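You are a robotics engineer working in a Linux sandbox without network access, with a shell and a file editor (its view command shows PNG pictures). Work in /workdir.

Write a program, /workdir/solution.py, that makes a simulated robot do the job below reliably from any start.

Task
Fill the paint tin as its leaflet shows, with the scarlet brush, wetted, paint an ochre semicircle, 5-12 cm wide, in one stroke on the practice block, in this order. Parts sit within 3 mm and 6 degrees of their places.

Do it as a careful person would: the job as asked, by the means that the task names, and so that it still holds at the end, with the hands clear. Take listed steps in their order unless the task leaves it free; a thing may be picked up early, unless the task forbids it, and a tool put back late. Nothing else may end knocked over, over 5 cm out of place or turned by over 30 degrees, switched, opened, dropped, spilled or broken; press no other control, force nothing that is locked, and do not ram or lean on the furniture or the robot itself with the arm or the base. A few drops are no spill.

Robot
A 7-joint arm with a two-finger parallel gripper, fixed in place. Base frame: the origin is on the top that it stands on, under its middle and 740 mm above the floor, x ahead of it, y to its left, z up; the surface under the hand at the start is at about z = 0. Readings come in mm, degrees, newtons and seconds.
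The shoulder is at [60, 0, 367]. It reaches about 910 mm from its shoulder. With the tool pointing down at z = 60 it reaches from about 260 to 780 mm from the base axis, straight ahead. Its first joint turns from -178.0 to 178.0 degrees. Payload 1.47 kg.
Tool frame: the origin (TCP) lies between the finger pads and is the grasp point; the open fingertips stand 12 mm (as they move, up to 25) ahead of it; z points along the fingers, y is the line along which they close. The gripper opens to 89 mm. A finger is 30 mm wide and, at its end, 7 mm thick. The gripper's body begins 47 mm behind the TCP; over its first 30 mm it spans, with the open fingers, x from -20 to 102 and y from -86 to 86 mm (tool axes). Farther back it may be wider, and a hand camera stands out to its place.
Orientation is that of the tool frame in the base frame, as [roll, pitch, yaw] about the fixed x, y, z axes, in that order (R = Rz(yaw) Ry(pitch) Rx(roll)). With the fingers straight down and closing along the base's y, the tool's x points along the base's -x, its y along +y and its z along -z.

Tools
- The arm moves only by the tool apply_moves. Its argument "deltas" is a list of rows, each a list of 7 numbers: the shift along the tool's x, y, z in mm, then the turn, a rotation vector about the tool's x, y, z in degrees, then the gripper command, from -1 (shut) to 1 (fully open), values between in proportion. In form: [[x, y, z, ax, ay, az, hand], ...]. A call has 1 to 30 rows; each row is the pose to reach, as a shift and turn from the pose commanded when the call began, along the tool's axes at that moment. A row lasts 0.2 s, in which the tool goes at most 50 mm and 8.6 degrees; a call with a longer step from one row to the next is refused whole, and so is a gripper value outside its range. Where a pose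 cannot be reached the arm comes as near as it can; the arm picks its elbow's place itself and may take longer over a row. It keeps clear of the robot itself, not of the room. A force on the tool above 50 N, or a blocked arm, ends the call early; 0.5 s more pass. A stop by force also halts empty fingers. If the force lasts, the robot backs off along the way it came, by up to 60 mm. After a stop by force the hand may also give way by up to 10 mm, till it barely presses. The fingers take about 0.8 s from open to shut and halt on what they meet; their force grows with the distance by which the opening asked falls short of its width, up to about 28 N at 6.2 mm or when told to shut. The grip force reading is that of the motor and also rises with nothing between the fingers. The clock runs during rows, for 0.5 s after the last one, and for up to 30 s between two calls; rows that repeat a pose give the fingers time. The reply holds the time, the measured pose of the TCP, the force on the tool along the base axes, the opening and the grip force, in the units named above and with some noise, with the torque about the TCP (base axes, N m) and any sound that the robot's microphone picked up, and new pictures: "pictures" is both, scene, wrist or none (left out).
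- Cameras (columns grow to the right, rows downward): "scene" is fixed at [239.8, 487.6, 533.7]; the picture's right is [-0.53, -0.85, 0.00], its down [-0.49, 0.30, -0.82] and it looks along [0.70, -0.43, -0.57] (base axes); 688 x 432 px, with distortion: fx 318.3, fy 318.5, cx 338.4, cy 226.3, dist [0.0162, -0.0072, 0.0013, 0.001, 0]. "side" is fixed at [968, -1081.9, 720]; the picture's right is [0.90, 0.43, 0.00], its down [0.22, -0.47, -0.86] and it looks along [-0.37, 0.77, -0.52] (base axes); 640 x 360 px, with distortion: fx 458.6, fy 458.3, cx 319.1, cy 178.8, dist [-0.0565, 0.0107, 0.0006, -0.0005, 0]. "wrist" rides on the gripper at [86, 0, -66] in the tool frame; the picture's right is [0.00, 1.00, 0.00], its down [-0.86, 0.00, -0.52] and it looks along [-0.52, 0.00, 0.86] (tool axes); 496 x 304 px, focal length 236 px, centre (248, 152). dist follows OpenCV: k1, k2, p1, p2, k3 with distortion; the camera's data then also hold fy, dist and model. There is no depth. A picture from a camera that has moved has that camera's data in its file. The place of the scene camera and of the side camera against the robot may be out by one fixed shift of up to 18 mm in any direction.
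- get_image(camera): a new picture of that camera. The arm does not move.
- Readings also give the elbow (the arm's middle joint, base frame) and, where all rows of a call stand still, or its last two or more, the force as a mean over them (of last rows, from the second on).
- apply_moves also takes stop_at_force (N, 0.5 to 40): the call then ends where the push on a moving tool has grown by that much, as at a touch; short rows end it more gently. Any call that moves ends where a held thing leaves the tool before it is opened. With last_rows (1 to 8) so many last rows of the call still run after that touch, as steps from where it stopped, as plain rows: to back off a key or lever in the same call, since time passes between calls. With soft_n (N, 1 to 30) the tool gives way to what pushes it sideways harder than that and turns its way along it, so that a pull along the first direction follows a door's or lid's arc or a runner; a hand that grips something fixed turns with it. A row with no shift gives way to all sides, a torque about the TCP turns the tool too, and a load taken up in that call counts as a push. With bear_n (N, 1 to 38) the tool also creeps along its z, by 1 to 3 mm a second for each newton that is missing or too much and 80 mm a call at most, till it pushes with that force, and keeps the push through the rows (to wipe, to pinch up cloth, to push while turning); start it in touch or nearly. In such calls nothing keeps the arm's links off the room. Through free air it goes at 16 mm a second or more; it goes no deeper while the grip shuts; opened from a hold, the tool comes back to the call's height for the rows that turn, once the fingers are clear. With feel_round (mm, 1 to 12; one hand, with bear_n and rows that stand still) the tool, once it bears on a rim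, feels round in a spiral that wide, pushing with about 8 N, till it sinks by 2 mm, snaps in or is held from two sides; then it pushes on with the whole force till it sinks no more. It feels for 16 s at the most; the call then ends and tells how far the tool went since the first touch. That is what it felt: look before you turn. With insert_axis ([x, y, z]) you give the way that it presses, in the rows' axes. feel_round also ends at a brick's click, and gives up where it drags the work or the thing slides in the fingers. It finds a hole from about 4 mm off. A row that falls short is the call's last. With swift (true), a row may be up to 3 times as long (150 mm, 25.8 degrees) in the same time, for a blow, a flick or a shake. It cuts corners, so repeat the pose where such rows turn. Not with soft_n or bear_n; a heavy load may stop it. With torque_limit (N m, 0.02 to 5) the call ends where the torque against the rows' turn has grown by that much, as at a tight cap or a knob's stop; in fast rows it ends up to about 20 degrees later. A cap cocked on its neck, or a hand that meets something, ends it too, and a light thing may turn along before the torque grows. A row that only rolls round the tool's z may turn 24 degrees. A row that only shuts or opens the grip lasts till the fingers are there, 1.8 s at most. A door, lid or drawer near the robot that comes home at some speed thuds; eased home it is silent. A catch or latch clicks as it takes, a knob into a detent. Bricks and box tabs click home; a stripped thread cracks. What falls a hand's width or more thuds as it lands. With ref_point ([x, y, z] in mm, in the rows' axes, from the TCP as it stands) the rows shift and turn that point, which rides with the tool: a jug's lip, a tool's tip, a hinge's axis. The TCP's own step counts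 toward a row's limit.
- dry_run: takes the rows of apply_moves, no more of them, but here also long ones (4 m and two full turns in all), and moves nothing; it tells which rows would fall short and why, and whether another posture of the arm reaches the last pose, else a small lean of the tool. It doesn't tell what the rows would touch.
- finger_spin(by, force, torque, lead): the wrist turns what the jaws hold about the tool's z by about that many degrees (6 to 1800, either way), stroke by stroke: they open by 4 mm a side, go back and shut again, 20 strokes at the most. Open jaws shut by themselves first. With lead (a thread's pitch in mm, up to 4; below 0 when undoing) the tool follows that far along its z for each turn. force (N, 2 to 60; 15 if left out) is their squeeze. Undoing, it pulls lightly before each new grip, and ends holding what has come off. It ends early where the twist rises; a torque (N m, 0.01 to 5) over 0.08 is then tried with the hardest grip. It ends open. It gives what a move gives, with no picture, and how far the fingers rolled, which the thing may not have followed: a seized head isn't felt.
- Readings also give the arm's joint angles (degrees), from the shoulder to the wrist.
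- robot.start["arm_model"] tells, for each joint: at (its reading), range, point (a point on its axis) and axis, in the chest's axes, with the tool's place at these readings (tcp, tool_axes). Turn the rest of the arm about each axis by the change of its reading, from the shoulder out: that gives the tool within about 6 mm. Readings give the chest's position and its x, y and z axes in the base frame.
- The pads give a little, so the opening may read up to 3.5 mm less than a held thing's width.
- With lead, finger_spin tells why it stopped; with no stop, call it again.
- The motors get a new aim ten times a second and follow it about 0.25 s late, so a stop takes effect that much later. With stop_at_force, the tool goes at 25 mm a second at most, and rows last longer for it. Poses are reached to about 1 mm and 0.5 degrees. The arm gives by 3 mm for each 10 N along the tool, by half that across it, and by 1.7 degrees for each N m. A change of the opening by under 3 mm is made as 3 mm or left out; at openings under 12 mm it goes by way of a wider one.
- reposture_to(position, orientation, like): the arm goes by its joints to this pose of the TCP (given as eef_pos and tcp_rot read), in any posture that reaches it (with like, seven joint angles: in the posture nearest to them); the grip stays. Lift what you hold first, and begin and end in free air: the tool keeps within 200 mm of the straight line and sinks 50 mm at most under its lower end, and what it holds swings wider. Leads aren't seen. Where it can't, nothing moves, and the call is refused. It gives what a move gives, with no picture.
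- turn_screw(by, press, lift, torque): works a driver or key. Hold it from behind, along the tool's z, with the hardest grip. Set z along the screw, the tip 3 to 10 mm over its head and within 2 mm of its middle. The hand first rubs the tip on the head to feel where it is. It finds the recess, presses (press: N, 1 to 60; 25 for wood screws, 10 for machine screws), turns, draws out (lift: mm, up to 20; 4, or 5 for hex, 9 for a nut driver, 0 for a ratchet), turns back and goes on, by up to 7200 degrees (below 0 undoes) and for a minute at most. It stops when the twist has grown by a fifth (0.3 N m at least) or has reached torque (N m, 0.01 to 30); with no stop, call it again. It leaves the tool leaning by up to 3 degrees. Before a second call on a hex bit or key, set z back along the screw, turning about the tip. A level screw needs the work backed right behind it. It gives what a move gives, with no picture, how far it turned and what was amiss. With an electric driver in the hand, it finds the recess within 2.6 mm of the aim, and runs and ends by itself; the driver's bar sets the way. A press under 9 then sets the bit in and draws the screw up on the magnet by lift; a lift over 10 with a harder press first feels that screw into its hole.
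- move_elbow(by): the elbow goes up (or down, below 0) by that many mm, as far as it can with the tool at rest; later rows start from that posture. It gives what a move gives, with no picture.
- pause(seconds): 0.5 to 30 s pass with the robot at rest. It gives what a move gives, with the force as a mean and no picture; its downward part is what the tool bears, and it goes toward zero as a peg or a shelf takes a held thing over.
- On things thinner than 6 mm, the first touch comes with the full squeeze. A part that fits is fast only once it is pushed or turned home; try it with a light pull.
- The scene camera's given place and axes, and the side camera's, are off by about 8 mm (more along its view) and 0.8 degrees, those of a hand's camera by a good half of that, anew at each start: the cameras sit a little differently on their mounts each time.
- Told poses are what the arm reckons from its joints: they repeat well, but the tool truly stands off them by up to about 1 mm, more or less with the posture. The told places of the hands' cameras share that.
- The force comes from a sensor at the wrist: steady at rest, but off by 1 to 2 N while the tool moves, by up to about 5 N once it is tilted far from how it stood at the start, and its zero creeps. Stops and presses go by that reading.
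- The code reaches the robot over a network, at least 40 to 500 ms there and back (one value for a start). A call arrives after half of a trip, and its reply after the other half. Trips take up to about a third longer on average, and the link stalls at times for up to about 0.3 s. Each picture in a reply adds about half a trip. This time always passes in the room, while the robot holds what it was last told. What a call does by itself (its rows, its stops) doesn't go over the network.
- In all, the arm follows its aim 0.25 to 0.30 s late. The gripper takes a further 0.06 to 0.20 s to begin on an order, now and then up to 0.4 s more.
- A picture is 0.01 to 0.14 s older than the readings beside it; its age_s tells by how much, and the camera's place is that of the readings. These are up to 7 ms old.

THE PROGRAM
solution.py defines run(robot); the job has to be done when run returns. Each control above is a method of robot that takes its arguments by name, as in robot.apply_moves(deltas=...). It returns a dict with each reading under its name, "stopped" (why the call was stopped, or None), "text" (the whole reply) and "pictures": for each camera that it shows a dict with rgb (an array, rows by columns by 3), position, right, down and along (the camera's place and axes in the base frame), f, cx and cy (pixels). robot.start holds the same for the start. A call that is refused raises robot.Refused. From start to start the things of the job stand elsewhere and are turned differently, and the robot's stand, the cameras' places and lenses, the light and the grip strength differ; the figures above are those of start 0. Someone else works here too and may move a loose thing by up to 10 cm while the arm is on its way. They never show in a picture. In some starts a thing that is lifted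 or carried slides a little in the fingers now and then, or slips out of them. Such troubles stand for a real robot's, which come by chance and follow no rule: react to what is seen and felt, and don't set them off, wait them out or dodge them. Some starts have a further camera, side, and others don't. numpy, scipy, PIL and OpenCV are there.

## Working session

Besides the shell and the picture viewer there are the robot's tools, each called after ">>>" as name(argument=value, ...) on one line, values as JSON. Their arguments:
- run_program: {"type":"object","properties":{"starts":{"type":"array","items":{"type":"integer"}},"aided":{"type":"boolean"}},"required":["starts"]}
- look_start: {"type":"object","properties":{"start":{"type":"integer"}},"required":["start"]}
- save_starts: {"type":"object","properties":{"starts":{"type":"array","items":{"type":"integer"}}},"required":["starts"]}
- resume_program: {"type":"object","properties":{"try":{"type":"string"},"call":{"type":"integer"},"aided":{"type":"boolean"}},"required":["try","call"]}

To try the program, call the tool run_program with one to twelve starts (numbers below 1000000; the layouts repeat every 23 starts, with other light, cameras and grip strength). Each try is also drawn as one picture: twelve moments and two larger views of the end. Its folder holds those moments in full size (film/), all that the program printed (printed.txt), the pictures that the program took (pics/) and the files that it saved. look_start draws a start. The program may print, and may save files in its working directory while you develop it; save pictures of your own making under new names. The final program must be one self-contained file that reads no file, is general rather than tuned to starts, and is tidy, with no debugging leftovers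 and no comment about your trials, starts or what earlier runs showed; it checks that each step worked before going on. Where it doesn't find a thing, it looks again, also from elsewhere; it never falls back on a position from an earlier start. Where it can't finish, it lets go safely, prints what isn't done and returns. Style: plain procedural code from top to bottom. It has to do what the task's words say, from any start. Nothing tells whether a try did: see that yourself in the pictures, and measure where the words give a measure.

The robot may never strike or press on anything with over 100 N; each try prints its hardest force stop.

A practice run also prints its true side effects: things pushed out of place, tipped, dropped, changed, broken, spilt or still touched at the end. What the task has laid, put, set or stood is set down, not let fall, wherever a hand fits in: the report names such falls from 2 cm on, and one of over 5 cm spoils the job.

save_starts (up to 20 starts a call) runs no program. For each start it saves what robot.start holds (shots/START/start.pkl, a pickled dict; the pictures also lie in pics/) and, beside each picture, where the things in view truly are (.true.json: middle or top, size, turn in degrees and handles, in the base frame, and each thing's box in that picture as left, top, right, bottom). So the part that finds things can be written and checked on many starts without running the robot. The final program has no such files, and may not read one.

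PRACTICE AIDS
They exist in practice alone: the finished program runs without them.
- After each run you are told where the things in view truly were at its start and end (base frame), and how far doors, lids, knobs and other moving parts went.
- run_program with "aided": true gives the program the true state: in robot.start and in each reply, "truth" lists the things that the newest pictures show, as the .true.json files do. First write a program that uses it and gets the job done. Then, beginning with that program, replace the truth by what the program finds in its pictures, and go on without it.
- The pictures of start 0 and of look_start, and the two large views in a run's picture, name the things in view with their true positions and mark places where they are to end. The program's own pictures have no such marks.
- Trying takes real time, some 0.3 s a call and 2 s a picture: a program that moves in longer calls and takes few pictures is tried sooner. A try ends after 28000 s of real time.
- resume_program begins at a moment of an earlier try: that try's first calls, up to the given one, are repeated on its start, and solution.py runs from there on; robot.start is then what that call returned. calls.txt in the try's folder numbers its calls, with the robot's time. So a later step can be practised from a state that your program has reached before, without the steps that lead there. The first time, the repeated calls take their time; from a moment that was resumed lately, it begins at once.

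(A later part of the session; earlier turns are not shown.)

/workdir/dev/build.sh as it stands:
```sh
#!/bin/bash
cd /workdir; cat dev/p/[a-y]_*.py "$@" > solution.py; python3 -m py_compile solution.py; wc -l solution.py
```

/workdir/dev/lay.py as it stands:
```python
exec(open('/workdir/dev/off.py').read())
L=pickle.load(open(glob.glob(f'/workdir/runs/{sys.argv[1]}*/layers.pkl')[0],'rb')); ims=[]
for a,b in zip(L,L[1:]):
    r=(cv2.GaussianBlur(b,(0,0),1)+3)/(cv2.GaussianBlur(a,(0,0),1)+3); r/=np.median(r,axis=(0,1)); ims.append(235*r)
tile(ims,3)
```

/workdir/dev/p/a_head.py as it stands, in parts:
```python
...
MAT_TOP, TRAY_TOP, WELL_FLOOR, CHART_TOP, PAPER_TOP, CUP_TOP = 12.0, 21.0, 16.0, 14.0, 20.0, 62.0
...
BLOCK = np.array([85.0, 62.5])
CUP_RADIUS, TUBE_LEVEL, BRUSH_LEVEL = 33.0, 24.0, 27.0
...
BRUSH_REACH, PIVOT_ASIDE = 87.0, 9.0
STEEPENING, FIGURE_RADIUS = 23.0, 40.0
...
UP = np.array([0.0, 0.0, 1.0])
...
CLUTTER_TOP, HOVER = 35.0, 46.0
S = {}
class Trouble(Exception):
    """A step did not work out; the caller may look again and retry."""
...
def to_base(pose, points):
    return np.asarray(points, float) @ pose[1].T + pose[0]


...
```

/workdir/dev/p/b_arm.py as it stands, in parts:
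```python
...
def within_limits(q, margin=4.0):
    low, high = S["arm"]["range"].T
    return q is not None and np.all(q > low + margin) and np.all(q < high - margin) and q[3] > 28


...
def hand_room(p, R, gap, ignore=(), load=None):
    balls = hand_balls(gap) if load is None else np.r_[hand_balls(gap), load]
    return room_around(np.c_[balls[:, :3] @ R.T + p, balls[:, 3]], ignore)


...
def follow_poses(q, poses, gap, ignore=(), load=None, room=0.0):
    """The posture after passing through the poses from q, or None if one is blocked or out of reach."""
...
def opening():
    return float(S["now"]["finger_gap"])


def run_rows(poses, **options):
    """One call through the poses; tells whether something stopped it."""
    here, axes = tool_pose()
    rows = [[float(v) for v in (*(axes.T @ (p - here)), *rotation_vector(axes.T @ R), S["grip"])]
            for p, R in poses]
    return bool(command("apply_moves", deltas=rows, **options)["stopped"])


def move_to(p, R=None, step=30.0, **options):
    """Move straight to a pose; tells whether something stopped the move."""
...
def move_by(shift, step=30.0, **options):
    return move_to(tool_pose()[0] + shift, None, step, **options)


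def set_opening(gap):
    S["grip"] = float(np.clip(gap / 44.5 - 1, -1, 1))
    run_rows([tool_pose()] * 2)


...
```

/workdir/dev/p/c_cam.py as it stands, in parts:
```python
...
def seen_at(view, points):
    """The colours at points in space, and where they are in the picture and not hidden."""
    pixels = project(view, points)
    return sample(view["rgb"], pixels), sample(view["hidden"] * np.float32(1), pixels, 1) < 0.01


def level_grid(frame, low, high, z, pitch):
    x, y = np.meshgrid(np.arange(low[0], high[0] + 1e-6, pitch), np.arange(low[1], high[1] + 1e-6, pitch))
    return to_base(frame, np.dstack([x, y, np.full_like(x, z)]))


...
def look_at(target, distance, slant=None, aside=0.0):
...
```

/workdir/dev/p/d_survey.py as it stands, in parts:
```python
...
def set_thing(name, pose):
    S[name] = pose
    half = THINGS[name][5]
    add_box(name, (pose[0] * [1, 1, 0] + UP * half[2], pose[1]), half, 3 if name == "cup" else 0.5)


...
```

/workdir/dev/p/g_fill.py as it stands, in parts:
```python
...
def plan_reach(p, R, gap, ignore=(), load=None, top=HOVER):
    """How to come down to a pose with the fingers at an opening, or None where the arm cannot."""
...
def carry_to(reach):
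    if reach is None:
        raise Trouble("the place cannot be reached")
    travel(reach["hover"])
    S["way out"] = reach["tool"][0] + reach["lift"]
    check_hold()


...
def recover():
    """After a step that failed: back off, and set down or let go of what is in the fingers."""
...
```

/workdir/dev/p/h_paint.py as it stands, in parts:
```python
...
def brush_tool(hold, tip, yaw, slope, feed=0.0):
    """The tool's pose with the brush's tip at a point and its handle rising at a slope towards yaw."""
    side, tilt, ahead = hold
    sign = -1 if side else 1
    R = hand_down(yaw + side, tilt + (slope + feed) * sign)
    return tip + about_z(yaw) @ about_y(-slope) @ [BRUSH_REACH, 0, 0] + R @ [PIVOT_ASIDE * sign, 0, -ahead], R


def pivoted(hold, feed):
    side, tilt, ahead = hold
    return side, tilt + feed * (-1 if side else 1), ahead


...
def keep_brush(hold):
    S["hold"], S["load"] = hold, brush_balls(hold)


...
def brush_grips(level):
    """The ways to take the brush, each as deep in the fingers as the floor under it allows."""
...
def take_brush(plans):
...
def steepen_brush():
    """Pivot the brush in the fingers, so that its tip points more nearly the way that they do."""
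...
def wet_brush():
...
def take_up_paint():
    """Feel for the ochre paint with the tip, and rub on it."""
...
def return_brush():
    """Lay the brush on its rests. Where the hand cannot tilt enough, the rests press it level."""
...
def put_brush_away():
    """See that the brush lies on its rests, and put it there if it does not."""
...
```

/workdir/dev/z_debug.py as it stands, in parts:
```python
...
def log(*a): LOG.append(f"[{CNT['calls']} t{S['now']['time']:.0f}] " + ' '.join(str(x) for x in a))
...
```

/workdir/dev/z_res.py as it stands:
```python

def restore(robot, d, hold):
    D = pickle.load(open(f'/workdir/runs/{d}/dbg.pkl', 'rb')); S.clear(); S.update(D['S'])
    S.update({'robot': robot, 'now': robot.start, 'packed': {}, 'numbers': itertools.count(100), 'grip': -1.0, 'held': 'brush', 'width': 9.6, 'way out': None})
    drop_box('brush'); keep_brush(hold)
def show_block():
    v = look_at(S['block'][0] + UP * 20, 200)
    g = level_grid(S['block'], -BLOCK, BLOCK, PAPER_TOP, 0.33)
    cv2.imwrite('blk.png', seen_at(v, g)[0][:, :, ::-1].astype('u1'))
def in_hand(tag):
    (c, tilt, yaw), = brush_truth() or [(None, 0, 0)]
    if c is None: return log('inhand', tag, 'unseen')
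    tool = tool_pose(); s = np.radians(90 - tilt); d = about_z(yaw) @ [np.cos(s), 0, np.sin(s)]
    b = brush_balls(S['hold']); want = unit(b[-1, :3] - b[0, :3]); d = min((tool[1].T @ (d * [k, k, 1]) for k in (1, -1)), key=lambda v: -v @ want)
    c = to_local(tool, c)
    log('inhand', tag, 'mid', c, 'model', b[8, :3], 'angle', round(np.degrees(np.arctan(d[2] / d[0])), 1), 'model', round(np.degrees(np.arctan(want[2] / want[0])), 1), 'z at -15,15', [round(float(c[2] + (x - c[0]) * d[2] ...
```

```bash
cd /workdir && cat runs/024*/printed.txt | tail; grep -E "feed|inhand|free|X " runs/024*/log.txt | cut -d']' -f2- | cut -c1-150
```

```text
real 271 cpu 7 calls 158 looks 6
 inhand taken mid [-4.1 -1.1 13.6] model [-4.   0.  13.2] angle -3.5 model -0.0 z at -15,15 [14.3, 12.4] 9.7
 inhand free mid [-2.3 -0.6  6.3] model [-3.   0.   8.1] angle 22.9 model 23.0 z at -15,15 [0.9, 13.6] 9.7
 feed  0.0 hold  23.0 dir   90 F [-0.1  0.3  0.2] T [-33.  14. -10.] dz -0.1 9.7 22.0
 feed  1.5 hold  21.5 dir  116 F [2.4 0.7 4.9] T [ 51. 171. -70.] dz 0.3 9.7 22.2
 feed  3.0 hold  20.0 dir  142 F [1.4 0.6 3.6] T [-39. 105. -30.] dz 0.5 9.7 21.7
 feed  4.5 hold  18.5 dir  167 F [2.  0.4 4.3] T [ 21. 166. -40.] dz 0.3 9.7 22.3
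 feed  6.0 hold  17.0 dir  193 F [ 1.4 -0.7  3.5] T [-57. 152.  30.] dz -0.5 9.7 21.8
 feed  7.5 hold  15.5 dir  219 F [ 0.3 -0.4  2.5] T [-20. 169.   0.] dz 0.4 9.7 21.9
 feed  9.0 hold  14.0 dir  245 F [ 1.1 -0.2  3. ] T [-10. 171.   0.] dz -0.4 9.7 22.2
 feed 10.5 hold  12.5 dir  270 F [0.6 1.1 2.8] T [123. 164. -90.] dz 0.1 9.7 21.6
 feed 12.0 hold  11.0 dir  296 F [1.  0.7 3.6] T [ 92. 169. -70.] dz 1.1 9.7 21.9
 feed 13.5 hold   9.5 dir  322 F [ 2.3 -0.4  4.7] T [ 13. 155.  10.] dz -0.5 9.7 22.2
 feed 15.0 hold   8.0 dir  348 F [ 2.4 -0.3  4.6] T [ -8. 161.   0.] dz -0.2 9.7 22.3
 feed 16.5 hold   6.5 dir  374 F [ 1.2 -0.1  3.8] T [-14. 140. -20.] dz -0.1 9.7 22.2
 feed 18.0 hold   5.0 dir  399 F [ 0.4 -0.3  2.9] T [ 16. 196.  10.] dz 0.4 9.7 21.6
 feed 19.5 hold   3.5 dir  425 F [-0.3 -0.6  2.9] T [  0. 173.  10.] dz -0.5 9.7 21.9
 feed 21.0 hold   2.0 dir  451 F [-0.1 -0.1  2. ] T [ 12. 165. -20.] dz 0.4 9.7 21.6
 feed 22.5 hold   0.5 dir  477 F [0.5 0.1 3.2] T [ 16. 196. -40.] dz -0.0 9.7 21.7
 feed 24.0 hold  -1.0 dir  503 F [ 1.  -0.6  3.7] T [ 15. 206.  20.] dz 0.3 9.7 21.7
 feed 25.5 hold  -2.5 dir  528 F [ 1.9 -0.7  4.7] T [ -2. 182.  10.] dz 0.2 9.7 21.9
 feed 27.0 hold  -4.0 dir  554 F [ 1.9 -0.7  4.6] T [ 24. 207.  20.] dz -0.2 9.7 21.4
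 feed 28.5 hold  -5.5 dir  580 F [ 1.5 -0.5  4. ] T [ 28. 188.  10.] dz -0.5 9.7 21.7
 feed 30.0 hold  -7.0 dir  606 F [-1.3 -0.8  2.3] T [ -4. 253.  20.] dz -0.1 9.7 22.5
 feed 31.5 hold  -8.5 dir  631 F [-0.6 -0.1  2. ] T [ 34. 209. -20.] dz -0.0 9.7 21.3
 free [-0.2 -0.2  0. ] [ 50.  60. -20.]
 inhand after mid [-3.7 -0.1 14.5] model [-3.9  0.  14.9] angle -8.8 model -7.5 z at -15,15 [16.3, 11.6] 9.7
 inhand taken mid [-4.8 -0.5 12.2] model [-4.   0.  13.2] angle -1.1 model -0.0 z at -15,15 [12.4, 11.8] 9.7
 inhand free mid [-3.3  0.1  5.4] model [-3.   0.   8.1] angle 22.9 model 23.0 z at -15,15 [0.5, 13.1] 9.7
 feed  0.0 hold  23.0 dir   90 F [ 0.2 -0.1 -0.2] T [ 8. 12.  0.] dz 0.7 9.7 21.9
 feed  1.5 hold  21.5 dir  116 F [ 0.  -0.1 -0.2] T [12. -8.  0.] dz -0.8 9.7 21.7
 feed  3.0 hold  20.0 dir  142 F [0.1 0.  0. ] T [-13.  18. -10.] dz 0.1 9.7 21.9
 feed  4.5 hold  18.5 dir  167 F [ 0.1 -0.2  0.6] T [29. 66.  0.] dz 0.2 9.7 21.4
 feed  6.0 hold  17.0 dir  193 F [ 0.  -0.1 -0.1] T [ 28.  15. -20.] dz 0.1 9.7 22.1
 feed  7.5 hold  15.5 dir  219 F [2.1 0.5 3.3] T [ 27. 137. -50.] dz 0.2 9.7 21.8
 feed  9.0 hold  14.0 dir  245 F [-0.2 -0.7  1.4] T [-23. 189.  40.] dz -0.7 9.7 22.1
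 feed 10.5 hold  12.5 dir  270 F [0.8 0.2 1.4] T [ -1.  61. -30.] dz -0.3 9.7 21.8
 feed 12.0 hold  11.0 dir  296 F [0.2 0.1 0.2] T [ 32.  46. -30.] dz 0.6 9.7 21.7
 feed 13.5 hold   9.5 dir  322 F [-0.1  0.3  1.7] T [ 23. 156. -40.] dz 0.0 9.7 21.5
 feed 15.0 hold   8.0 dir  348 F [ 0.4 -0.3 -0.2] T [32. 46.  0.] dz -0.1 9.7 21.9
 feed 16.5 hold   6.5 dir  374 F [ 0.3 -0.1  1.3] T [ 32. 107. -10.] dz 0.4 9.7 21.7
 feed 18.0 hold   5.0 dir  399 F [-0.2 -0.5  0.8] T [-39. 105.  20.] dz -0.3 9.7 21.8
 feed 19.5 hold   3.5 dir  425 F [-0.3 -0.8  0.7] T [  1. 112.  40.] dz -0.1 9.7 22.4
 feed 21.0 hold   2.0 dir  451 F [ 0.6 -0.6  0.9] T [-14.  79.  20.] dz 0.0 9.7 21.7
 feed 22.5 hold   0.5 dir  477 F [ 1.3 -0.8  2. ] T [-60. 111.  10.] dz 0.2 9.7 22.7
 feed 24.0 hold  -1.0 dir  503 F [ 0.5 -0.7  0.9] T [  1. 112.  20.] dz -0.3 9.7 22.2
 feed 25.5 hold  -2.5 dir  528 F [0.3 0.1 0.4] T [ 53. 101. -30.] dz 0.3 9.7 22.2
 feed 27.0 hold  -4.0 dir  554 F [ 1.4 -0.2  2.8] T [ 30. 178. -20.] dz 0.1 9.7 22.1
 feed 28.5 hold  -5.5 dir  580 F [3.  0.1 5. ] T [ 65. 204. -40.] dz -0.0 9.7 22.1
 feed 30.0 hold  -7.0 dir  606 F [2.8 1.2 5.1] T [ 123.  225. -110.] dz 0.2 9.7 21.7
 feed 31.5 hold  -8.5 dir  631 F [ 0.1 -0.5  0.4] T [ 28. 127.  10.] dz -0.2 9.7 21.5
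 free [ 0.  -0.1 -0.3] [  9.  63. -30.]
 inhand after mid [-4.6 -0.3 12.5] model [-3.9  0.  14.9] angle -6.8 model -7.5 z at -15,15 [13.8, 10.2] 9.7
 inhand taken mid [-5.2 -0.5 13. ] model [-4.   0.  13.2] angle -2.3 model -0.0 z at -15,15 [13.4, 12.2] 9.7
 inhand free mid [-2.2  0.2  6.3] model [-3.   0.   8.1] angle 23.2 model 23.0 z at -15,15 [0.8, 13.7] 9.7
 feed  0.0 hold  23.0 dir   90 F [ 0.2  0.  -0.1] T [-5. 30.  0.] dz -0.5 9.7 21.8
 feed  1.5 hold  21.5 dir  116 F [ 0.2 -0.1  0.1] T [ 3. 41.  0.] dz -0.0 9.7 21.8
 feed  3.0 hold  20.0 dir  142 F [ 0.1 -0.1  0. ] T [ 16.  23. -10.] dz -0.1 9.7 21.5
 feed  4.5 hold  18.5 dir  167 F [0.4 0.3 1.6] T [ 17. 135. -40.] dz 0.6 9.7 21.9
 feed  6.0 hold  17.0 dir  193 F [ 0.  -0.2  0.3] T [-9. 49.  0.] dz -0.2 9.7 22.1
 feed  7.5 hold  15.5 dir  219 F [0.5 0.6 1.6] T [ 73. 104. -60.] dz 0.1 9.7 21.6
 feed  9.0 hold  14.0 dir  245 F [1.4 0.  2.3] T [ 63. 103. -20.] dz 0.4 9.7 22.0
 feed 10.5 hold  12.5 dir  270 F [0.8 0.6 2. ] T [ 78. 136. -50.] dz -0.3 9.7 22.0
 feed 12.0 hold  11.0 dir  296 F [0.7 0.7 1.8] T [ 58. 132. -70.] dz 0.4 9.7 22.0
 feed 13.5 hold   9.5 dir  322 F [-0.1 -0.1  0. ] T [ 14.  33. -10.] dz -0.6 9.7 21.9
 feed 15.0 hold   8.0 dir  348 F [-0.  -0.4  1.2] T [  1. 112.  10.] dz -0.3 9.7 21.6
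 feed 16.5 hold   6.5 dir  374 F [-0.3 -0.2  0.3] T [ -1.  61. -10.] dz -0.0 9.7 21.7
 feed 18.0 hold   5.0 dir  399 F [-0.2 -0.6  1.7] T [  0. 173.  30.] dz 0.1 9.7 21.8
 feed 19.5 hold   3.5 dir  425 F [ 0.6 -0.3  1.1] T [ 50. 120.   0.] dz 0.3 9.7 21.5
 feed 21.0 hold   2.0 dir  451 F [ 0.8 -0.7  1.9] T [  3. 153.  30.] dz -0.5 9.7 21.9
 feed 22.5 hold   0.5 dir  477 F [ 0.1 -0.5  0.5] T [24. 96. 10.] dz -0.3 9.7 21.5
 feed 24.0 hold  -1.0 dir  503 F [ 0.9 -0.5  1.9] T [ 20. 115.  10.] dz 0.3 9.7 22.0
 feed 25.5 hold  -2.5 dir  528 F [0.6 0.2 1.3] T [ 46. 140. -40.] dz 0.2 9.7 21.6
 feed 27.0 hold  -4.0 dir  554 F [ 2.2 -0.1  4. ] T [  1. 224. -20.] dz 0.4 9.7 21.9
 feed 28.5 hold  -5.5 dir  580 F [0.9 0.1 1.5] T [ 82. 167. -20.] dz -0.1 9.7 21.8
 feed 30.0 hold  -7.0 dir  606 F [2.6 1.1 4.2] T [ 101.  231. -100.] dz 0.5 9.7 21.5
 feed 31.5 hold  -8.5 dir  631 F [0.7 0.7 2.5] T [ 32. 219. -80.] dz -0.1 9.7 22.0
 free [ 0.2 -0.2 -0.1] [ 24.  96. -20.]
 inhand after mid [-4.   0.1 13.6] model [-3.9  0.  14.9] angle -7.8 model -7.5 z at -15,15 [15.1, 11.0] 9.7
```

```bash
cd /workdir
cat > dev/z_e.py <<'E'

VAR = {}
def test_path(yaw):
    centre, R = S["block"]
    arc = [[-np.cos(a), np.sin(a) - 0.5, 0] for a in np.linspace(0, np.pi, VAR['arc'] + 1)]
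    side = [[x, -0.5, 0] for x in np.linspace(1, -1, VAR['side'] + 1)][1:]
    pts = FIGURE_RADIUS * np.array(arc[:1] + arc + side) + VAR['at']
    run = np.cumsum(np.linalg.norm(np.diff(pts[1:], axis=0), axis=1))
    return list(zip(to_base((centre + UP * PAPER_TOP, R), pts), np.r_[0, 3, 3 + (VAR['feed'] - 3) * run / run[-1]]))
def make_stroke():
    path = test_path(0); s0, s1 = VAR['slopes']; plans = []
    for yaw in (270, 260, 280, 250, 290, 240):
        poses = [brush_tool(S['hold'], tip, yaw, s0 + (s1 - s0) * f / VAR['feed'], f) for tip, f in path]
        reach = plan_reach(*poses[0], 10, (), S['load'], HOVER)
        end = reach and follow_poses(reach["hover"], poses, 10, ("clutter",), room=1)
        if within_limits(end, 4): break
    else: raise Trouble('no stroke plan')
    log('stroke', VAR, yaw, np.round(S['hold'], 1), 'room', min(hand_room(*p, 10, ('clutter',)) for p in poses))
    carry_to(reach); in_hand('before')
    move_to(poses[0][0] + 7 * UP, poses[0][1], 10)
    run_rows(poses[1:] + [(poses[-1][0] + 8 * UP, poses[-1][1])], **VAR['opt'])
    keep_brush(pivoted(S["hold"], path[-1][1] - 1))
    move_by(UP * (HOVER - PAPER_TOP)); S["way out"] = None; in_hand('after')
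def layer():
    set_opening(89); v = look_at(S['block'][0] + UP * 20, 230)
    return seen_at(v, level_grid(S['block'], -BLOCK, BLOCK, PAPER_TOP, 0.5))[0]
SLOW = dict(stop_at_force=20)
TESTS = [(87, 45, 44, (62, 21), 8, 2, SLOW), (87, 45, 44, (42, 22), 8, 2, SLOW), (114, 42, 41, (56, 17), 8, 2, SLOW), (114, 42, 41, (36, 18), 8, 2, SLOW)]
def _run(robot):
    global STEEPENING, FIGURE_RADIUS, BRUSH_REACH, PIVOT_ASIDE
    restore(robot, '020_start14', (180, 10, 20.21)); S['held'] = S['load'] = None; S['grip'] = opening() / 44.5 - 1
    set_thing('brush', S['brush home']); FIGURE_RADIUS = 36; PIVOT_ASIDE = 11
    L = [layer()]
    for k, (BRUSH_REACH, STEEPENING, feed, slopes, arc, side, opt) in enumerate(TESTS):
        VAR.update(arc=arc, side=side, opt=opt, at=[(-34, 34)[k // 2 % 2], (-28, 28)[k % 2], 0], feed=feed, slopes=slopes)
        try:
            put_brush_away(); take_brush([p for p in brush_grips(BRUSH_LEVEL) if p['hold'][:2] == (180, 0)]); in_hand('taken'); steepen_brush(); in_hand('steep'); wet_brush(); take_up_paint(); make_stroke(); return_brush()
        except Trouble as e: log('X', e); recover()
        L.append(layer())
    pickle.dump(L, open('layers.pkl', 'wb'))
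E
dev/build.sh dev/z_debug.py dev/z_res.py dev/z_e.py; cat dev/p/g_fill.py
```

```text
2092 solution.py
# ---------------------------------------------------------------- taking and setting down

def lowest(R, gap, load=None):
    """How far below the TCP the hand and its load reach."""
    balls = hand_balls(gap) if load is None else np.r_[hand_balls(gap), load]
    return -float((balls[:, :3] @ R[2] - balls[:, 3]).min())


def plan_reach(p, R, gap, ignore=(), load=None, top=HOVER):
    """How to come down to a pose with the fingers at an opening, or None where the arm cannot."""
    ignore = (*ignore, "clutter")
    q = posture_for(p, R, gap, ignore)
    if q is not None:
        rise = max(top + lowest(R, gap, load) - p[2], 12)
        for way in (UP - R[2, 1] * R[:, 1], -R[:, 2]):
            lift = way * rise / way[2]
            hover = follow_poses(q, [(p + lift * t, R) for t in (0.1, 0.25, 0.5, 0.75, 1)], gap, ignore)
            if hover is not None and posture_room(hover, gap, (), load) > 2:
                return {"tool": (p, R), "gap": gap, "lift": lift, "hover": hover, "load": load}
    return None


def hover_over(reach):
    """Go to the top of a reach with empty fingers, and take a picture there."""
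    set_opening(reach["gap"])
    travel(reach["hover"])
    return look()


def take(reach, width):
    """Come down on a thing, shut the fingers on it and lift it."""
    p, R = reach["tool"]
    move_to(p + reach["lift"], R)
    S["way out"] = p + reach["lift"]
    if move_to(p, R, 5, stop_at_force=5):
        raise Trouble("the fingers met something on the way down")
    set_opening(0)
    if abs(opening() - width) > 2:
        set_opening(reach["gap"])
        raise Trouble("the fingers did not shut on the thing")
    S["load"], S["width"] = reach["load"], opening()
    withdraw(12)
    check_hold()


def check_hold():
    if opening() < S["width"] - 3:
        raise Trouble("the thing slipped out of the fingers")


def withdraw(step=20):
    if S["way out"] is not None:
        move_to(S["way out"], None, step)
        S["way out"] = None


def touch_down(p, R, force, beyond=4.0):
    """Lower what is held towards a pose until it touches: how far above the pose that was."""
    move_to(np.array([p[0], p[1], tool_pose()[0][2]]), R)
    move_to(p - beyond * UP, R, 1.5, stop_at_force=force)
    check_hold()
    return tool_pose()[0][2] - p[2]


def let_go(gap):
    set_opening(gap)
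    S["load"] = S["held"] = None
    withdraw()


def carry_to(reach):
    if reach is None:
        raise Trouble("the place cannot be reached")
    travel(reach["hover"])
    S["way out"] = reach["tool"][0] + reach["lift"]
    check_hold()


def free_places(clearance):
    """Level places on the mat or in front of it, with room round them and in easy reach, nearest first."""
    here, places = tool_pose()[0], []
    for place in to_base(S["mat"], grid_points(np.arange(-360, 361, 20), np.arange(-280, 141, 20), (0,))):
        above = np.array([[*place[:2], 18, clearance], [*place[:2], 140, 115]])
        if (320 < np.linalg.norm((place - S["shoulder"])[:2]) < 600
                and room_around(above, ("table", "mat", "clutter")) > 0
                and on_mat(place, clearance) == on_mat(place, -clearance)):
            places.append(place + UP * MAT_TOP * on_mat(place))
    return sorted(places, key=lambda place: np.linalg.norm(place - here) + np.linalg.norm(place - S["tin"][0]))


def set_aside(tilt, clearance=50):
    """Lay what is held on a free place, with the tool at a tilt: the place."""
    load, gap, yaw = S["load"], opening() + 12, heading(tool_pose()[1][:, 1]) + 90
    middle = load[:, :3].mean(axis=0)
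    for place in free_places(clearance)[:25]:
        reaches = []
        for R in (hand_down(yaw + more, tilt) for more in range(0, 360, 45)):
            p = place - R @ middle * [1, 1, 0] - UP * (load[:, :3] @ R[2] - load[:, 3]).min()
            reaches.append(plan_reach(p, R, gap, (), load))
        if any(reaches):
            reach = min(filter(None, reaches), key=lambda option: effort(option["hover"]))
            carry_to(reach)
            touch_down(*reach["tool"], 3, 8)
            let_go(gap)
            return place
    raise Trouble("no free place")


def recover():
    """After a step that failed: back off, and set down or let go of what is in the fingers."""
    try:
        command("pause", seconds=0.5)
        if S["load"] is not None and opening() < S["width"] - 3:
            S["load"] = S["held"] = None
        withdraw()
        if S["held"] == "pan":
            examine(set_aside(S["laying tilt"]))
        elif S["held"] == "tube":
            lay_tube_aside()
        elif S["held"] == "brush":
            return_brush()
        else:
            set_opening(50)
    except Trouble as trouble:
        print(f"While backing off: {trouble}")


def keep_trying(step, tries, *arguments):
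    """Repeat a step until it reports that it is done."""
    for _ in range(tries):
        try:
            if S["held"] is None and step(*arguments):
                return True
            if S["held"] is not None:
                recover()
        except Trouble as trouble:
            print(f"Trying again: {trouble}")
            recover()
    return False


# ---------------------------------------------------------------- filling the tin

def pan_width(side):
    return 2 * PAN[int(side % 180 == 0)]


def grip_on_pan(pose, grip):
    """The tool's pose on a pan.

    A grip is (side, tilt, skew, aside, depth). Side 0 or 180 takes the pan by its ends and 90 or 270
    by its long sides. With a skew the pads meet these faces at an angle, and set the pan straight as
    they shut. Aside and depth place the fingertips from the pan's middle, along the tool's x and z.
    """
    side, tilt, skew, aside, depth = grip
    R = pose[1] @ hand_down(side, tilt) @ about_x(skew)
    return pose[0] + R @ [aside, 0, depth - tip_ahead(pan_width(side))], R


def plan_grip(pan, grip):
    tool, width = grip_on_pan(pan["pose"], grip), pan_width(grip[0])
    corners = to_local(tool, to_base(pan["pose"], grid_points((-1, 1), (-1, 1), (-1, 1)) * PAN))
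    for spare in (14, 7):
        reach = plan_reach(*tool, width + spare, (pan["box"],), np.c_[corners, np.zeros(8)])
        if reach is not None:
            return {**reach, "grip": grip, "cost": 0.1 * effort(reach["hover"]) + 3 * (spare < 10)}
    return None


def seating_grip(i, side):
    """The grip by the top of the ends in which a pan goes into its well, clear of its neighbours."""
    shift = 3 * ((i % 6 > 0 and i - 1 in S["seated"]) - (i % 6 < 5 and i + 1 in S["seated"]))
    return side, 0, 0, shift * (1 if side == 0 else -1), 5 - PAN[2]


def plan_seating(i, side, load=None):
    return plan_reach(*grip_on_pan(well_pose(i), seating_grip(i, side)), 36, (), load)


def direct_plan(i, pan):
    """A grip in which a flat pan can go straight to its well, or None."""
    if pan["colour"] == i and tilt_of(pan["pose"]) < 1:
        for side in ((180, 0) if i % 6 < 3 else (0, 180)):
            plans = [plan_grip(pan, (taken_from, *seating_grip(i, side)[1:])) for taken_from in (0, 180)]
            if any(plans) and plan_seating(i, side):
                return {**min(filter(None, plans), key=lambda plan: plan["cost"]), "laying tilt": 0, "side": side}
    return None


def deepest_grip(pan, *grip):
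    """How deep the fingers can go round a pan before they meet something."""
    width, ignore = pan_width(grip[0]), (pan["box"], "clutter")
    for depth in np.arange(6, -10, -0.75):
        p, R = grip_on_pan(pan["pose"], (*grip, depth))
        if all(hand_room(p, R, gap, ignore) > 0.3 for gap in (width + 7, width)):
            return depth
    return -20


def ways_to_lay(side, tilt, upside_down):
    """The tool's tilts for laying down a pan held in a grip, each with a cost.

    A pan that is let go at a roll of up to 40 degrees falls flat. One that cannot be turned so far
    at once is put on its long side, to be taken again.
    """
    rolls = {} if upside_down else {0: 0, 15: 1.2, 30: 2.4, 40: 5}
    if side % 180 == 0:
        rolls.update({80: 31, 90: 30, 100: 31})
    ways = [(wrap(tilt - sign * roll), cost) for roll, cost in rolls.items() for sign in (1, -1)]
    return [(laying, cost + 0.02 * abs(laying)) for laying, cost in ways if -45 <= laying <= 50]


def turning_grips(pan, side, tilt, skew):
    """The grips at one attitude that hold enough of a pan: (cost, grip, tilt for laying it down), best first."""
    down = -(pan["pose"][1] @ hand_down(side, tilt) @ about_x(skew))[2, 2]
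    ways = ways_to_lay(side, tilt, tilt_of(pan["pose"]) > 135)
    if down < 0.4 or not ways:
        return []
    across, lost = pan_width(side + 90) / 2, pan_width(side) / 2 * np.sin(np.radians(abs(skew)))
    face = grid_points(np.arange(0.5 - across, across), (0,), np.arange(-5, 6)) @ hand_down(0, tilt)
    grips = []
    for aside in range(-16, 17, 4):
        free = deepest_grip(pan, side, tilt, skew, aside)
        for laying, cost in ways:
            up = hand_down(0, laying)[2]
            depth = min(free, (aside * up[0] - 15 * abs(up[0]) - (face @ up).min() - 1) / -up[2])
            area = np.sum(within(face[:, 0], face[:, 2], (aside, depth - lost - 8), (15, 8)))
            if area >= 15:
                grips.append((cost + 500 / area + 6 * (1 - down), (side, tilt, skew, aside, depth), laying))
    return sorted(grips)


def turning_plan(pan):
    """A grip in which a pan that cannot go straight to its well can be laid down better, or None."""
    plans = []
    for skews in ((0,), (12, -12), (24, -24)):
        for side, tilt, skew in itertools.product(range(0, 360, 90), range(-180, 180, 10), skews):
            for cost, grip, laying in turning_grips(pan, side, tilt, skew)[:9:3]:
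                plan = plan_grip(pan, grip)
                if plan is not None:
                    plans.append({**plan, "cost": plan["cost"] + cost + 0.5 * abs(skew), "laying tilt": laying})
                    break
        if any(plan["cost"] < 30 + 25 * (tilt_of(pan["pose"]) > 135) for plan in plans):
            break
    return min(plans, key=lambda plan: plan["cost"], default=None)


def take_pan(pan, plan):
    """Look at a pan once more and take it; False if it lies so differently that a new plan is due."""
    check_pan(pan, hover_over(plan))
    p, R = grip_on_pan(pan["pose"], plan["grip"])
    if np.linalg.norm(p - plan["tool"][0]) > 3.5 or np.linalg.norm(rotation_vector(R.T @ plan["tool"][1])) > 6:
        return False
    forget_pan(pan)
    S["laying tilt"] = plan["laying tilt"]
    try:
        take({**plan, "tool": (p, R)}, pan_width(plan["grip"][0]))
    except Trouble:
        S["load"] = None
        set_opening(plan["gap"])
        withdraw()
        examine(pan["pose"][0])
        raise
    S["held"] = "pan"
    return True


def lower_into_tin(pose_for, plan_for, play):
    """Carry what is held over its place in the tin and lower it until it is down at the right height."""
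    for _ in range(2):
        carry_to(plan_for())
        if check_tin(look()):
            break
    else:
        raise Trouble("the tin could not be measured")
    p, R = pose_for()
    for offset in ((0, 0, 0), (2, 0, 0), (-2, 0, 0), (0, 2, 0), (0, -2, 0)):
        if touch_down(p + R @ offset * [1, 1, 0], R, 3.5) < play:
            return
        move_by(4 * UP)
    raise Trouble("it did not go into its place")


def sits_in_well(i, view):
    centre, R = well_pose(i)
    pose = flat_pan([view], centre, 3.2, [centre[2] - PAN[2]])[1]
    return colour_of([view], (centre, R)) == i and (i == WHITE or np.linalg.norm(pose[0] - centre) < 2.2)


def fill_well(i):
    """One step towards having a pan in its well: True once it is there."""
    if pan_for(i) is None:
        search_for_pans(lambda: pan_for(i) is not None)
    pan = pan_for(i)
    plan = direct_plan(i, pan) or turning_plan(pan)
    if plan is None:
        forget_pan(pan)
        examine(pan["pose"][0])
        raise Trouble("no way to grip the pan")
    if not take_pan(pan, plan):
        return False
    if "side" not in plan:
        examine(set_aside(plan["laying tilt"]))
        return False
    lower_into_tin(lambda: grip_on_pan(well_pose(i), seating_grip(i, plan["side"])),
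                   lambda: plan_seating(i, plan["side"], S["load"]), 2.2)
    let_go(36)
    view = look()
    if not (check_tin(view) and sits_in_well(i, view)):
        pan = examine(well_pose(i)[0])
        if pan is None or tilt_of(pan["pose"]) > 1 or np.linalg.norm(pan["pose"][0] - well_pose(i)[0]) > 2.5:
            raise Trouble("the pan does not sit in its well")
        forget_pan(pan)
    S["seated"].add(i)
    set_tin(S["tin"])
    return True


def measure_tube(view, guess, level):
    """The tube's pose and the height of its middle, from the dark bands at its ends; None if they don't show."""
    bands = []
    for side in (-1, 1):
        patch = level_grid(guess, (side * BAND - 12, -9), (side * BAND + 12, 9), level + TUBE_RADIUS, 0.25)[:, ::side]
        rgb, visible = seen_at(view, patch)
        shade = cv2.blur(rgb.mean(axis=2), (7, 25))
        inner, band, outer = shade[:, :-24], shade[:, 12:-12], shade[:, 24:]
        dip = np.minimum((inner + outer) / 2 - band, 3 * (outer - band)) * visible[:, 12:-12]
        if dip.max() < 18:
            return None
        innermost = np.argmax(dip.max(axis=0) > max(18, 0.5 * dip.max()) - 0.1)
        dip[:, innermost + 16:] = 0
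        weight = np.maximum(dip - 0.75 * dip.max(), 0)[..., None]
        bands.append((patch[:, 12:-12] * weight).sum(axis=(0, 1)) / weight.sum())
    eye, run = view["pose"][0], bands[1] - bands[0]
    middle = eye + (np.mean(bands, axis=0) - eye) * 2 * BAND / np.linalg.norm(run)
    return flat_pose(*middle[:2], heading(run)), middle[2] - TUBE_RADIUS


def note_tube(pose, level):
    set_thing("tube", pose)
    S["tube level"] = level


def grip_on_tube(pose, level, side, roll=0):
    floor = TRAY_TOP if on_tin(pose[0]) else max(levels_near(pose[0], 12))
    R = pose[1] @ about_x(roll) @ hand_down(side)
    return pose[0] * [1, 1, 0] + UP * max(level - 2, floor + 1.2) - R[:, 2] * tip_ahead(9), R


def plan_tube_grip(pose, level):
    for roll, gap in itertools.product((0, 20, -20), (30, 18)):
        plans = []
        for side in (0, 180):
            tool = grip_on_tube(pose, level, side, roll)
            axis = to_local(tool, to_base(pose, grid_points(np.linspace(-46, 46, 7), (0,), (level,))))
            reach = plan_reach(*tool, gap, ("tube",), np.c_[axis, [TUBE_RADIUS] * 7])
            plans += [] if reach is None else [{**reach, "side": side, "roll": roll}]
        if plans:
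            return min(plans, key=lambda plan: effort(plan["hover"]))
    raise Trouble("no way to grip the tube")


def groove_pose():
    return to_base(S["tin"], [*GROOVE, 0]) * [1, 1, 0], S["tin"][1]


def lay_tube_aside():
    place = set_aside(0, 70)
    note_tube(flat_pose(*place[:2], heading(tool_pose()[1][:, 0])), place[2] + TUBE_RADIUS)


def stow_tube():
    """One try at laying the tube in the groove: True once it lies there."""
    plan = plan_tube_grip(S["tube"], S["tube level"])
    seen = measure_tube(hover_over(plan), S["tube"], S["tube level"])
    if seen is None:
        view = find_again("tube", 170)
        note_tube(*(measure_tube(view, S["tube"], TUBE_LEVEL - 4) or (S["tube"], TUBE_LEVEL - 4)))
        return False
    note_tube(*seen)
    p, R = grip_on_tube(*seen, plan["side"], plan["roll"])
    if np.linalg.norm(p - plan["tool"][0]) > 4:
        return False
    drop_box("tube")
    take({**plan, "tool": (p, R)}, 2 * TUBE_RADIUS)
    S["held"] = "tube"

    def over_groove():
        return grip_on_tube(groove_pose(), GROOVE_LEVEL, side)

    side = 180 * (tool_pose()[1][:, 0] @ S["tin"][1][:, 0] < 0)
    if plan_reach(*over_groove(), 15, (), S["load"]) is None:
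        side = 180 - side
    lower_into_tin(over_groove, lambda: plan_reach(*over_groove(), 15, (), S["load"]), 0.8)
    let_go(15)
    note_tube(groove_pose(), GROOVE_LEVEL)
    set_opening(40)
    return tube_in_groove(look())


def tube_in_groove(view):
    check_tin(view)
    seen = measure_tube(view, groove_pose(), GROOVE_LEVEL)
    if seen is None:
        raise Trouble("the tube does not show in the groove")
    note_tube(*seen)
    return np.all(np.abs(to_local(groove_pose(), seen[0][0])[:2]) < (3, 2.2)) and seen[1] < GROOVE_LEVEL + 3
```

>>> resume_program(try="020_start14", call=466, aided=true)

```text
start 14: the program ran to its end; ended at 1072 s after 131 calls; force stops 0; side effects: none; picture: runs/025_start14/film.png
truly, at the start (base frame, mm): studio paint tin middle [230.0, 410.0, 17.0], turned -90.0 degrees; lemon yellow whole pan middle [259.0, 586.0, 18.0], turned -14.0 degrees; yellow ochre whole pan middle [174.0, 787.0, 18.0], turned 66.0 degrees; orange whole pan middle [482.0, 433.0, 10.0], turned 6.0 degrees; cadmium red whole pan middle [355.0, 697.0, 18.0], turned 29.0 degrees; rose whole pan middle [132.0, 606.0, 10.0], turned -7.0 degrees; violet whole pan middle [177.0, 678.0, 18.0], turned 28.0 degrees; cobalt blue whole pan middle [262.0, 777.0, 18.0], turned -131.0 degrees; turquoise whole pan middle [251.0, 672.0, 18.0], turned 18.0 degrees; sap green whole pan middle [90.0, 343.0, 6.0], turned 45.0 degrees; burnt umber whole pan middle [192.0, 585.0, 18.0], turned 73.0 degrees; lamp black whole pan middle [99.0, 727.0, 6.0], turned 50.0 degrees; chinese white whole pan middle [312.0, 530.0, 18.0], turned 42.0 degrees; travel brush tube middle [381.0, 610.0, 24.0], turned -90.0 degrees; scarlet brush middle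 [320.0, 135.0, 27.0], turned 90.0 degrees; practice block middle [220.0, 205.0, 16.0], turned -90.0 degrees
truly, at the end (base frame, mm): studio paint tin middle [229.0, 410.0, 17.0], turned -90.0 degrees; lemon yellow whole pan middle [264.0, 469.0, 22.0], turned -90.0 degrees; yellow ochre whole pan middle [264.0, 446.0, 22.0], turned 90.0 degrees; orange whole pan middle [265.0, 422.0, 22.0], turned 90.0 degrees; cadmium red whole pan middle [265.0, 397.0, 22.0], turned 90.0 degrees; rose whole pan middle [265.0, 374.0, 22.0], turned -90.0 degrees; violet whole pan middle [265.0, 350.0, 22.0], turned -90.0 degrees; cobalt blue whole pan middle [219.0, 470.0, 22.0], turned -90.0 degrees; turquoise whole pan middle [219.0, 446.0, 22.0], turned 90.0 degrees; sap green whole pan middle [219.0, 421.0, 22.0], turned 90.0 degrees; burnt umber whole pan middle [219.0, 398.0, 22.0], turned -90.0 degrees; lamp black whole pan middle [218.0, 373.0, 22.0], turned 90.0 degrees; chinese white whole pan middle [218.0, 351.0, 22.0], turned -90.0 degrees; travel brush tube middle [183.0, 410.0, 21.0], turned -90.0 degrees; scarlet brush middle [319.0, 133.0, 27.0], turned 90.0 degrees; practice block middle [220.0, 205.0, 16.0], turned -90.0 degrees
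real 270 cpu 13 calls 123 looks 15
```

```bash
cd /workdir && cat runs/025*/printed.txt | tail; grep -E "stroke|inhand|TROUBLE|X |touch|steepen" runs/025*/log.txt | cut -d']' -f2- | cut -c1-190; sed -i 's/tile(ims,3)/tile([cv2.resize(i,None,fx=1.5,fy=1.5) for i in ims],2)/' dev/lay.py; python3 dev/lay.py 025
```

```text
real 270 cpu 13 calls 123 looks 15
 inhand taken mid [-3.  -0.4 13.5] model [-2.   0.  13.2] angle -2.8 model -0.0 z at -15,15 [14.1, 12.6] 9.7
 stage steepen 20 -25 60 [  85.   12.    4.  145.   38.   38. -144.] [180.0, 0.0, 13.2]
 inhand steep mid [2.9 0.2 2.1] model [1.8 0.  4. ] angle 45.6 model 45.0 z at -15,15 [-16.2, 14.4] 9.7
 touch -1.49 [0.9, 1.0, 0.4] 9.7
 X no stroke plan
 touch 3.47 [0.8, 1.0, 0.4] 9.7
 inhand taken mid [-1.7  0.  12.8] model [-2.   0.  13.2] angle -3.5 model -0.0 z at -15,15 [13.6, 11.8] 9.7
 stage steepen 20 -25 60 [  85.   12.    4.  145.   38.   38. -144.] [180.0, 0.0, 13.2]
 inhand steep mid [ 2.8 -0.4  2.4] model [1.8 0.  4. ] angle 44.7 model 45.0 z at -15,15 [-15.2, 14.4] 9.7
 touch -1.56 [0.7, 1.0, 0.8] 9.7
 stroke {'arc': 8, 'side': 2, 'opt': {'stop_at_force': 20}, 'at': [-34, 28, 0], 'feed': 44, 'slopes': (42, 22)} 270 [180.   37.9  13.2] room 19.62282779207549
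 inhand before mid [ 1.4 -0.1  4. ] model [0.7 0.  5.2] angle 38.1 model 37.9 z at -15,15 [-8.8, 14.7] 9.7
 inhand after mid [-1.6  0.1 11.9] model [-1.9  0.  14.4] angle -5.2 model -5.1 z at -15,15 [13.1, 10.3] 9.7
 touch -1.14 [1.0, 0.8, 2.3] 9.7
 inhand taken mid [24.1 -0.3 12.9] model [25.  -0.  13.2] angle -1.5 model -0.0 z at -15,15 [13.9, 13.1] 9.2
 go_to_stage TROUBLE the place cannot be reached
 X the place cannot be reached
 touch -0.11 [0.7, 0.9, 0.7] 9.2
 inhand taken mid [24.  -0.6 13.1] model [25.  -0.  13.2] angle -1.2 model -0.0 z at -15,15 [13.9, 13.3] 9.2
 go_to_stage TROUBLE the place cannot be reached
 X the place cannot be reached
 touch -0.41 [0.9, 0.6, 0.4] 9.2
```

View /workdir/v/a.png

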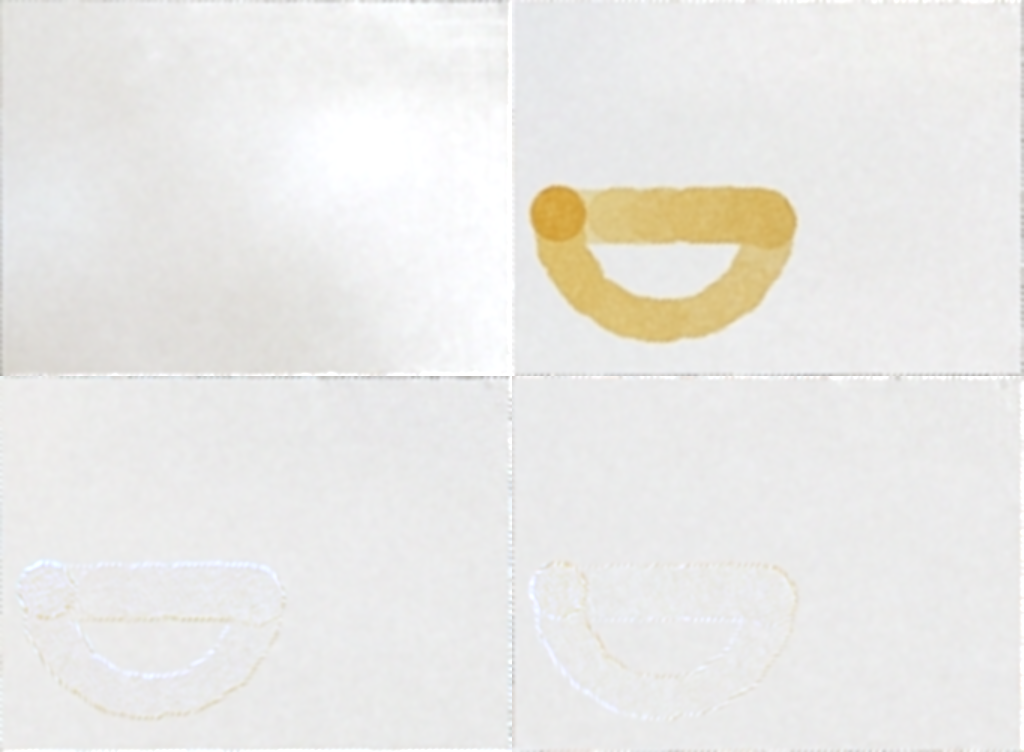

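```bash
cd /workdir && python3 - <<'E'
s=open('dev/z_e.py').read()
import re
s=re.sub(r"TESTS = .*\n","TESTS = [(87, 45, 44, (42, 22), 12, 2, SLOW), (87, 36, 35, (38, 22), 12, 2, SLOW), (87, 45, 44, (42, 22), 12, 7, {}), (87, 45, 44, (30, 22), 12, 2, SLOW)] * 2\n",s)
s=s.replace("at=[(-34, 34)[k // 2 % 2], (-28, 28)[k % 2], 0]","at=[(-36, 36)[k // 2 % 2] * (1 - 0.6 * (k > 3)), (-30, 30)[k % 2] - 0 * (k > 3), 0]")
s=s.replace("(270, 260, 280, 250, 290, 240)","(270, 260, 280, 250, 290, 240, 300, 230, 220)")
open('dev/z_e.py','w').write(s)
E
dev/build.sh dev/z_debug.py dev/z_res.py dev/z_e.py
```

```text
2092 solution.py
```

>>> resume_program(try="020_start14", call=466, aided=true)

```text
start 14: the program ran to its end; ended at 1532 s after 352 calls; force stops 0; side effects: none; picture: runs/026_start14/film.png
truly, at the start (base frame, mm): studio paint tin middle [230.0, 410.0, 17.0], turned -90.0 degrees; lemon yellow whole pan middle [259.0, 586.0, 18.0], turned -14.0 degrees; yellow ochre whole pan middle [174.0, 787.0, 18.0], turned 66.0 degrees; orange whole pan middle [482.0, 433.0, 10.0], turned 6.0 degrees; cadmium red whole pan middle [355.0, 697.0, 18.0], turned 29.0 degrees; rose whole pan middle [132.0, 606.0, 10.0], turned -7.0 degrees; violet whole pan middle [177.0, 678.0, 18.0], turned 28.0 degrees; cobalt blue whole pan middle [262.0, 777.0, 18.0], turned -131.0 degrees; turquoise whole pan middle [251.0, 672.0, 18.0], turned 18.0 degrees; sap green whole pan middle [90.0, 343.0, 6.0], turned 45.0 degrees; burnt umber whole pan middle [192.0, 585.0, 18.0], turned 73.0 degrees; lamp black whole pan middle [99.0, 727.0, 6.0], turned 50.0 degrees; chinese white whole pan middle [312.0, 530.0, 18.0], turned 42.0 degrees; travel brush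 tube middle [381.0, 610.0, 24.0], turned -90.0 degrees; scarlet brush middle [320.0, 135.0, 27.0], turned 90.0 degrees; practice block middle [220.0, 205.0, 16.0], turned -90.0 degrees
truly, at the end (base frame, mm): studio paint tin middle [229.0, 410.0, 17.0], turned -90.0 degrees; lemon yellow whole pan middle [264.0, 469.0, 22.0], turned -90.0 degrees; yellow ochre whole pan middle [264.0, 446.0, 22.0], turned 90.0 degrees; orange whole pan middle [265.0, 422.0, 22.0], turned 90.0 degrees; cadmium red whole pan middle [265.0, 398.0, 22.0], turned 90.0 degrees; rose whole pan middle [265.0, 374.0, 22.0], turned -90.0 degrees; violet whole pan middle [265.0, 350.0, 22.0], turned -90.0 degrees; cobalt blue whole pan middle [219.0, 470.0, 22.0], turned -90.0 degrees; turquoise whole pan middle [219.0, 446.0, 22.0], turned 90.0 degrees; sap green whole pan middle [219.0, 421.0, 22.0], turned 90.0 degrees; burnt umber whole pan middle [218.0, 398.0, 22.0], turned -90.0 degrees; lamp black whole pan middle [218.0, 374.0, 22.0], turned 90.0 degrees; chinese white whole pan middle [218.0, 351.0, 22.0], turned -90.0 degrees; travel brush tube middle [183.0, 410.0, 21.0], turned -90.0 degrees; scarlet brush middle [320.0, 133.0, 27.0], turned 89.0 degrees; practice block middle [220.0, 205.0, 16.0], turned -90.0 degrees
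real 880 cpu 33 calls 325 looks 33
```

```bash
cd /workdir && cat runs/026*/printed.txt | tail; grep -E "stroke|inhand (after)|TROUBLE|X " runs/026*/log.txt | cut -d']' -f2- | cut -c1-190; sed -i 's/fx=1.5,fy=1.5) for i in ims\],2/fx=1,fy=1) for i in ims],4/' dev/lay.py; python3 dev/lay.py 026
```

```text
real 880 cpu 33 calls 325 looks 33
 stroke {'arc': 12, 'side': 2, 'opt': {'stop_at_force': 20}, 'at': [-36.0, -30, 0], 'feed': 44, 'slopes': (42, 22)} 300 [180.   40.   13.2] room 2.374731743930335
 inhand after mid [-0.9  0.2 13.2] model [-2.   0.  13.9] angle -3.0 model -3.0 z at -15,15 [14.0, 12.4] 9.7
 stroke {'arc': 12, 'side': 2, 'opt': {'stop_at_force': 20}, 'at': [-36.0, 30, 0], 'feed': 35, 'slopes': (38, 22)} 270 [180.   29.6  13.2] room 19.597829243534783
 inhand after mid [-1.3 -0.5 12.2] model [-2.   0.  14.2] angle -4.5 model -4.4 z at -15,15 [13.3, 10.9] 9.7
 X no stroke plan
 stroke {'arc': 12, 'side': 2, 'opt': {'stop_at_force': 20}, 'at': [36.0, 30, 0], 'feed': 44, 'slopes': (30, 22)} 280 [180.   38.6  13.2] room 19.59483109076711
 command TROUBLE reposture_to was refused: it found no way there; nothing moved
 inhand after mid [-1.8  0.4 12.4] model [-2.   0.  14.2] angle -3.4 model -4.4 z at -15,15 [13.2, 11.4] 9.7
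 X no stroke plan
 stroke {'arc': 12, 'side': 2, 'opt': {'stop_at_force': 20}, 'at': [-14.4, 30, 0], 'feed': 35, 'slopes': (38, 22)} 270 [180.   29.6  13.2] room 19.596181234282234
 inhand after mid [-1.6 -0.5 12. ] model [-2.   0.  14.2] angle -4.3 model -4.4 z at -15,15 [13.0, 10.7] 9.7
 X no stroke plan
 stroke {'arc': 12, 'side': 2, 'opt': {'stop_at_force': 20}, 'at': [14.4, 30, 0], 'feed': 44, 'slopes': (30, 22)} 280 [180.   36.4  13.2] room 19.683194121857035
 inhand after mid [-2.9 -0.3 11.4] model [-1.9  0.  14.7] angle -5.8 model -6.6 z at -15,15 [12.7, 9.6] 9.7
```

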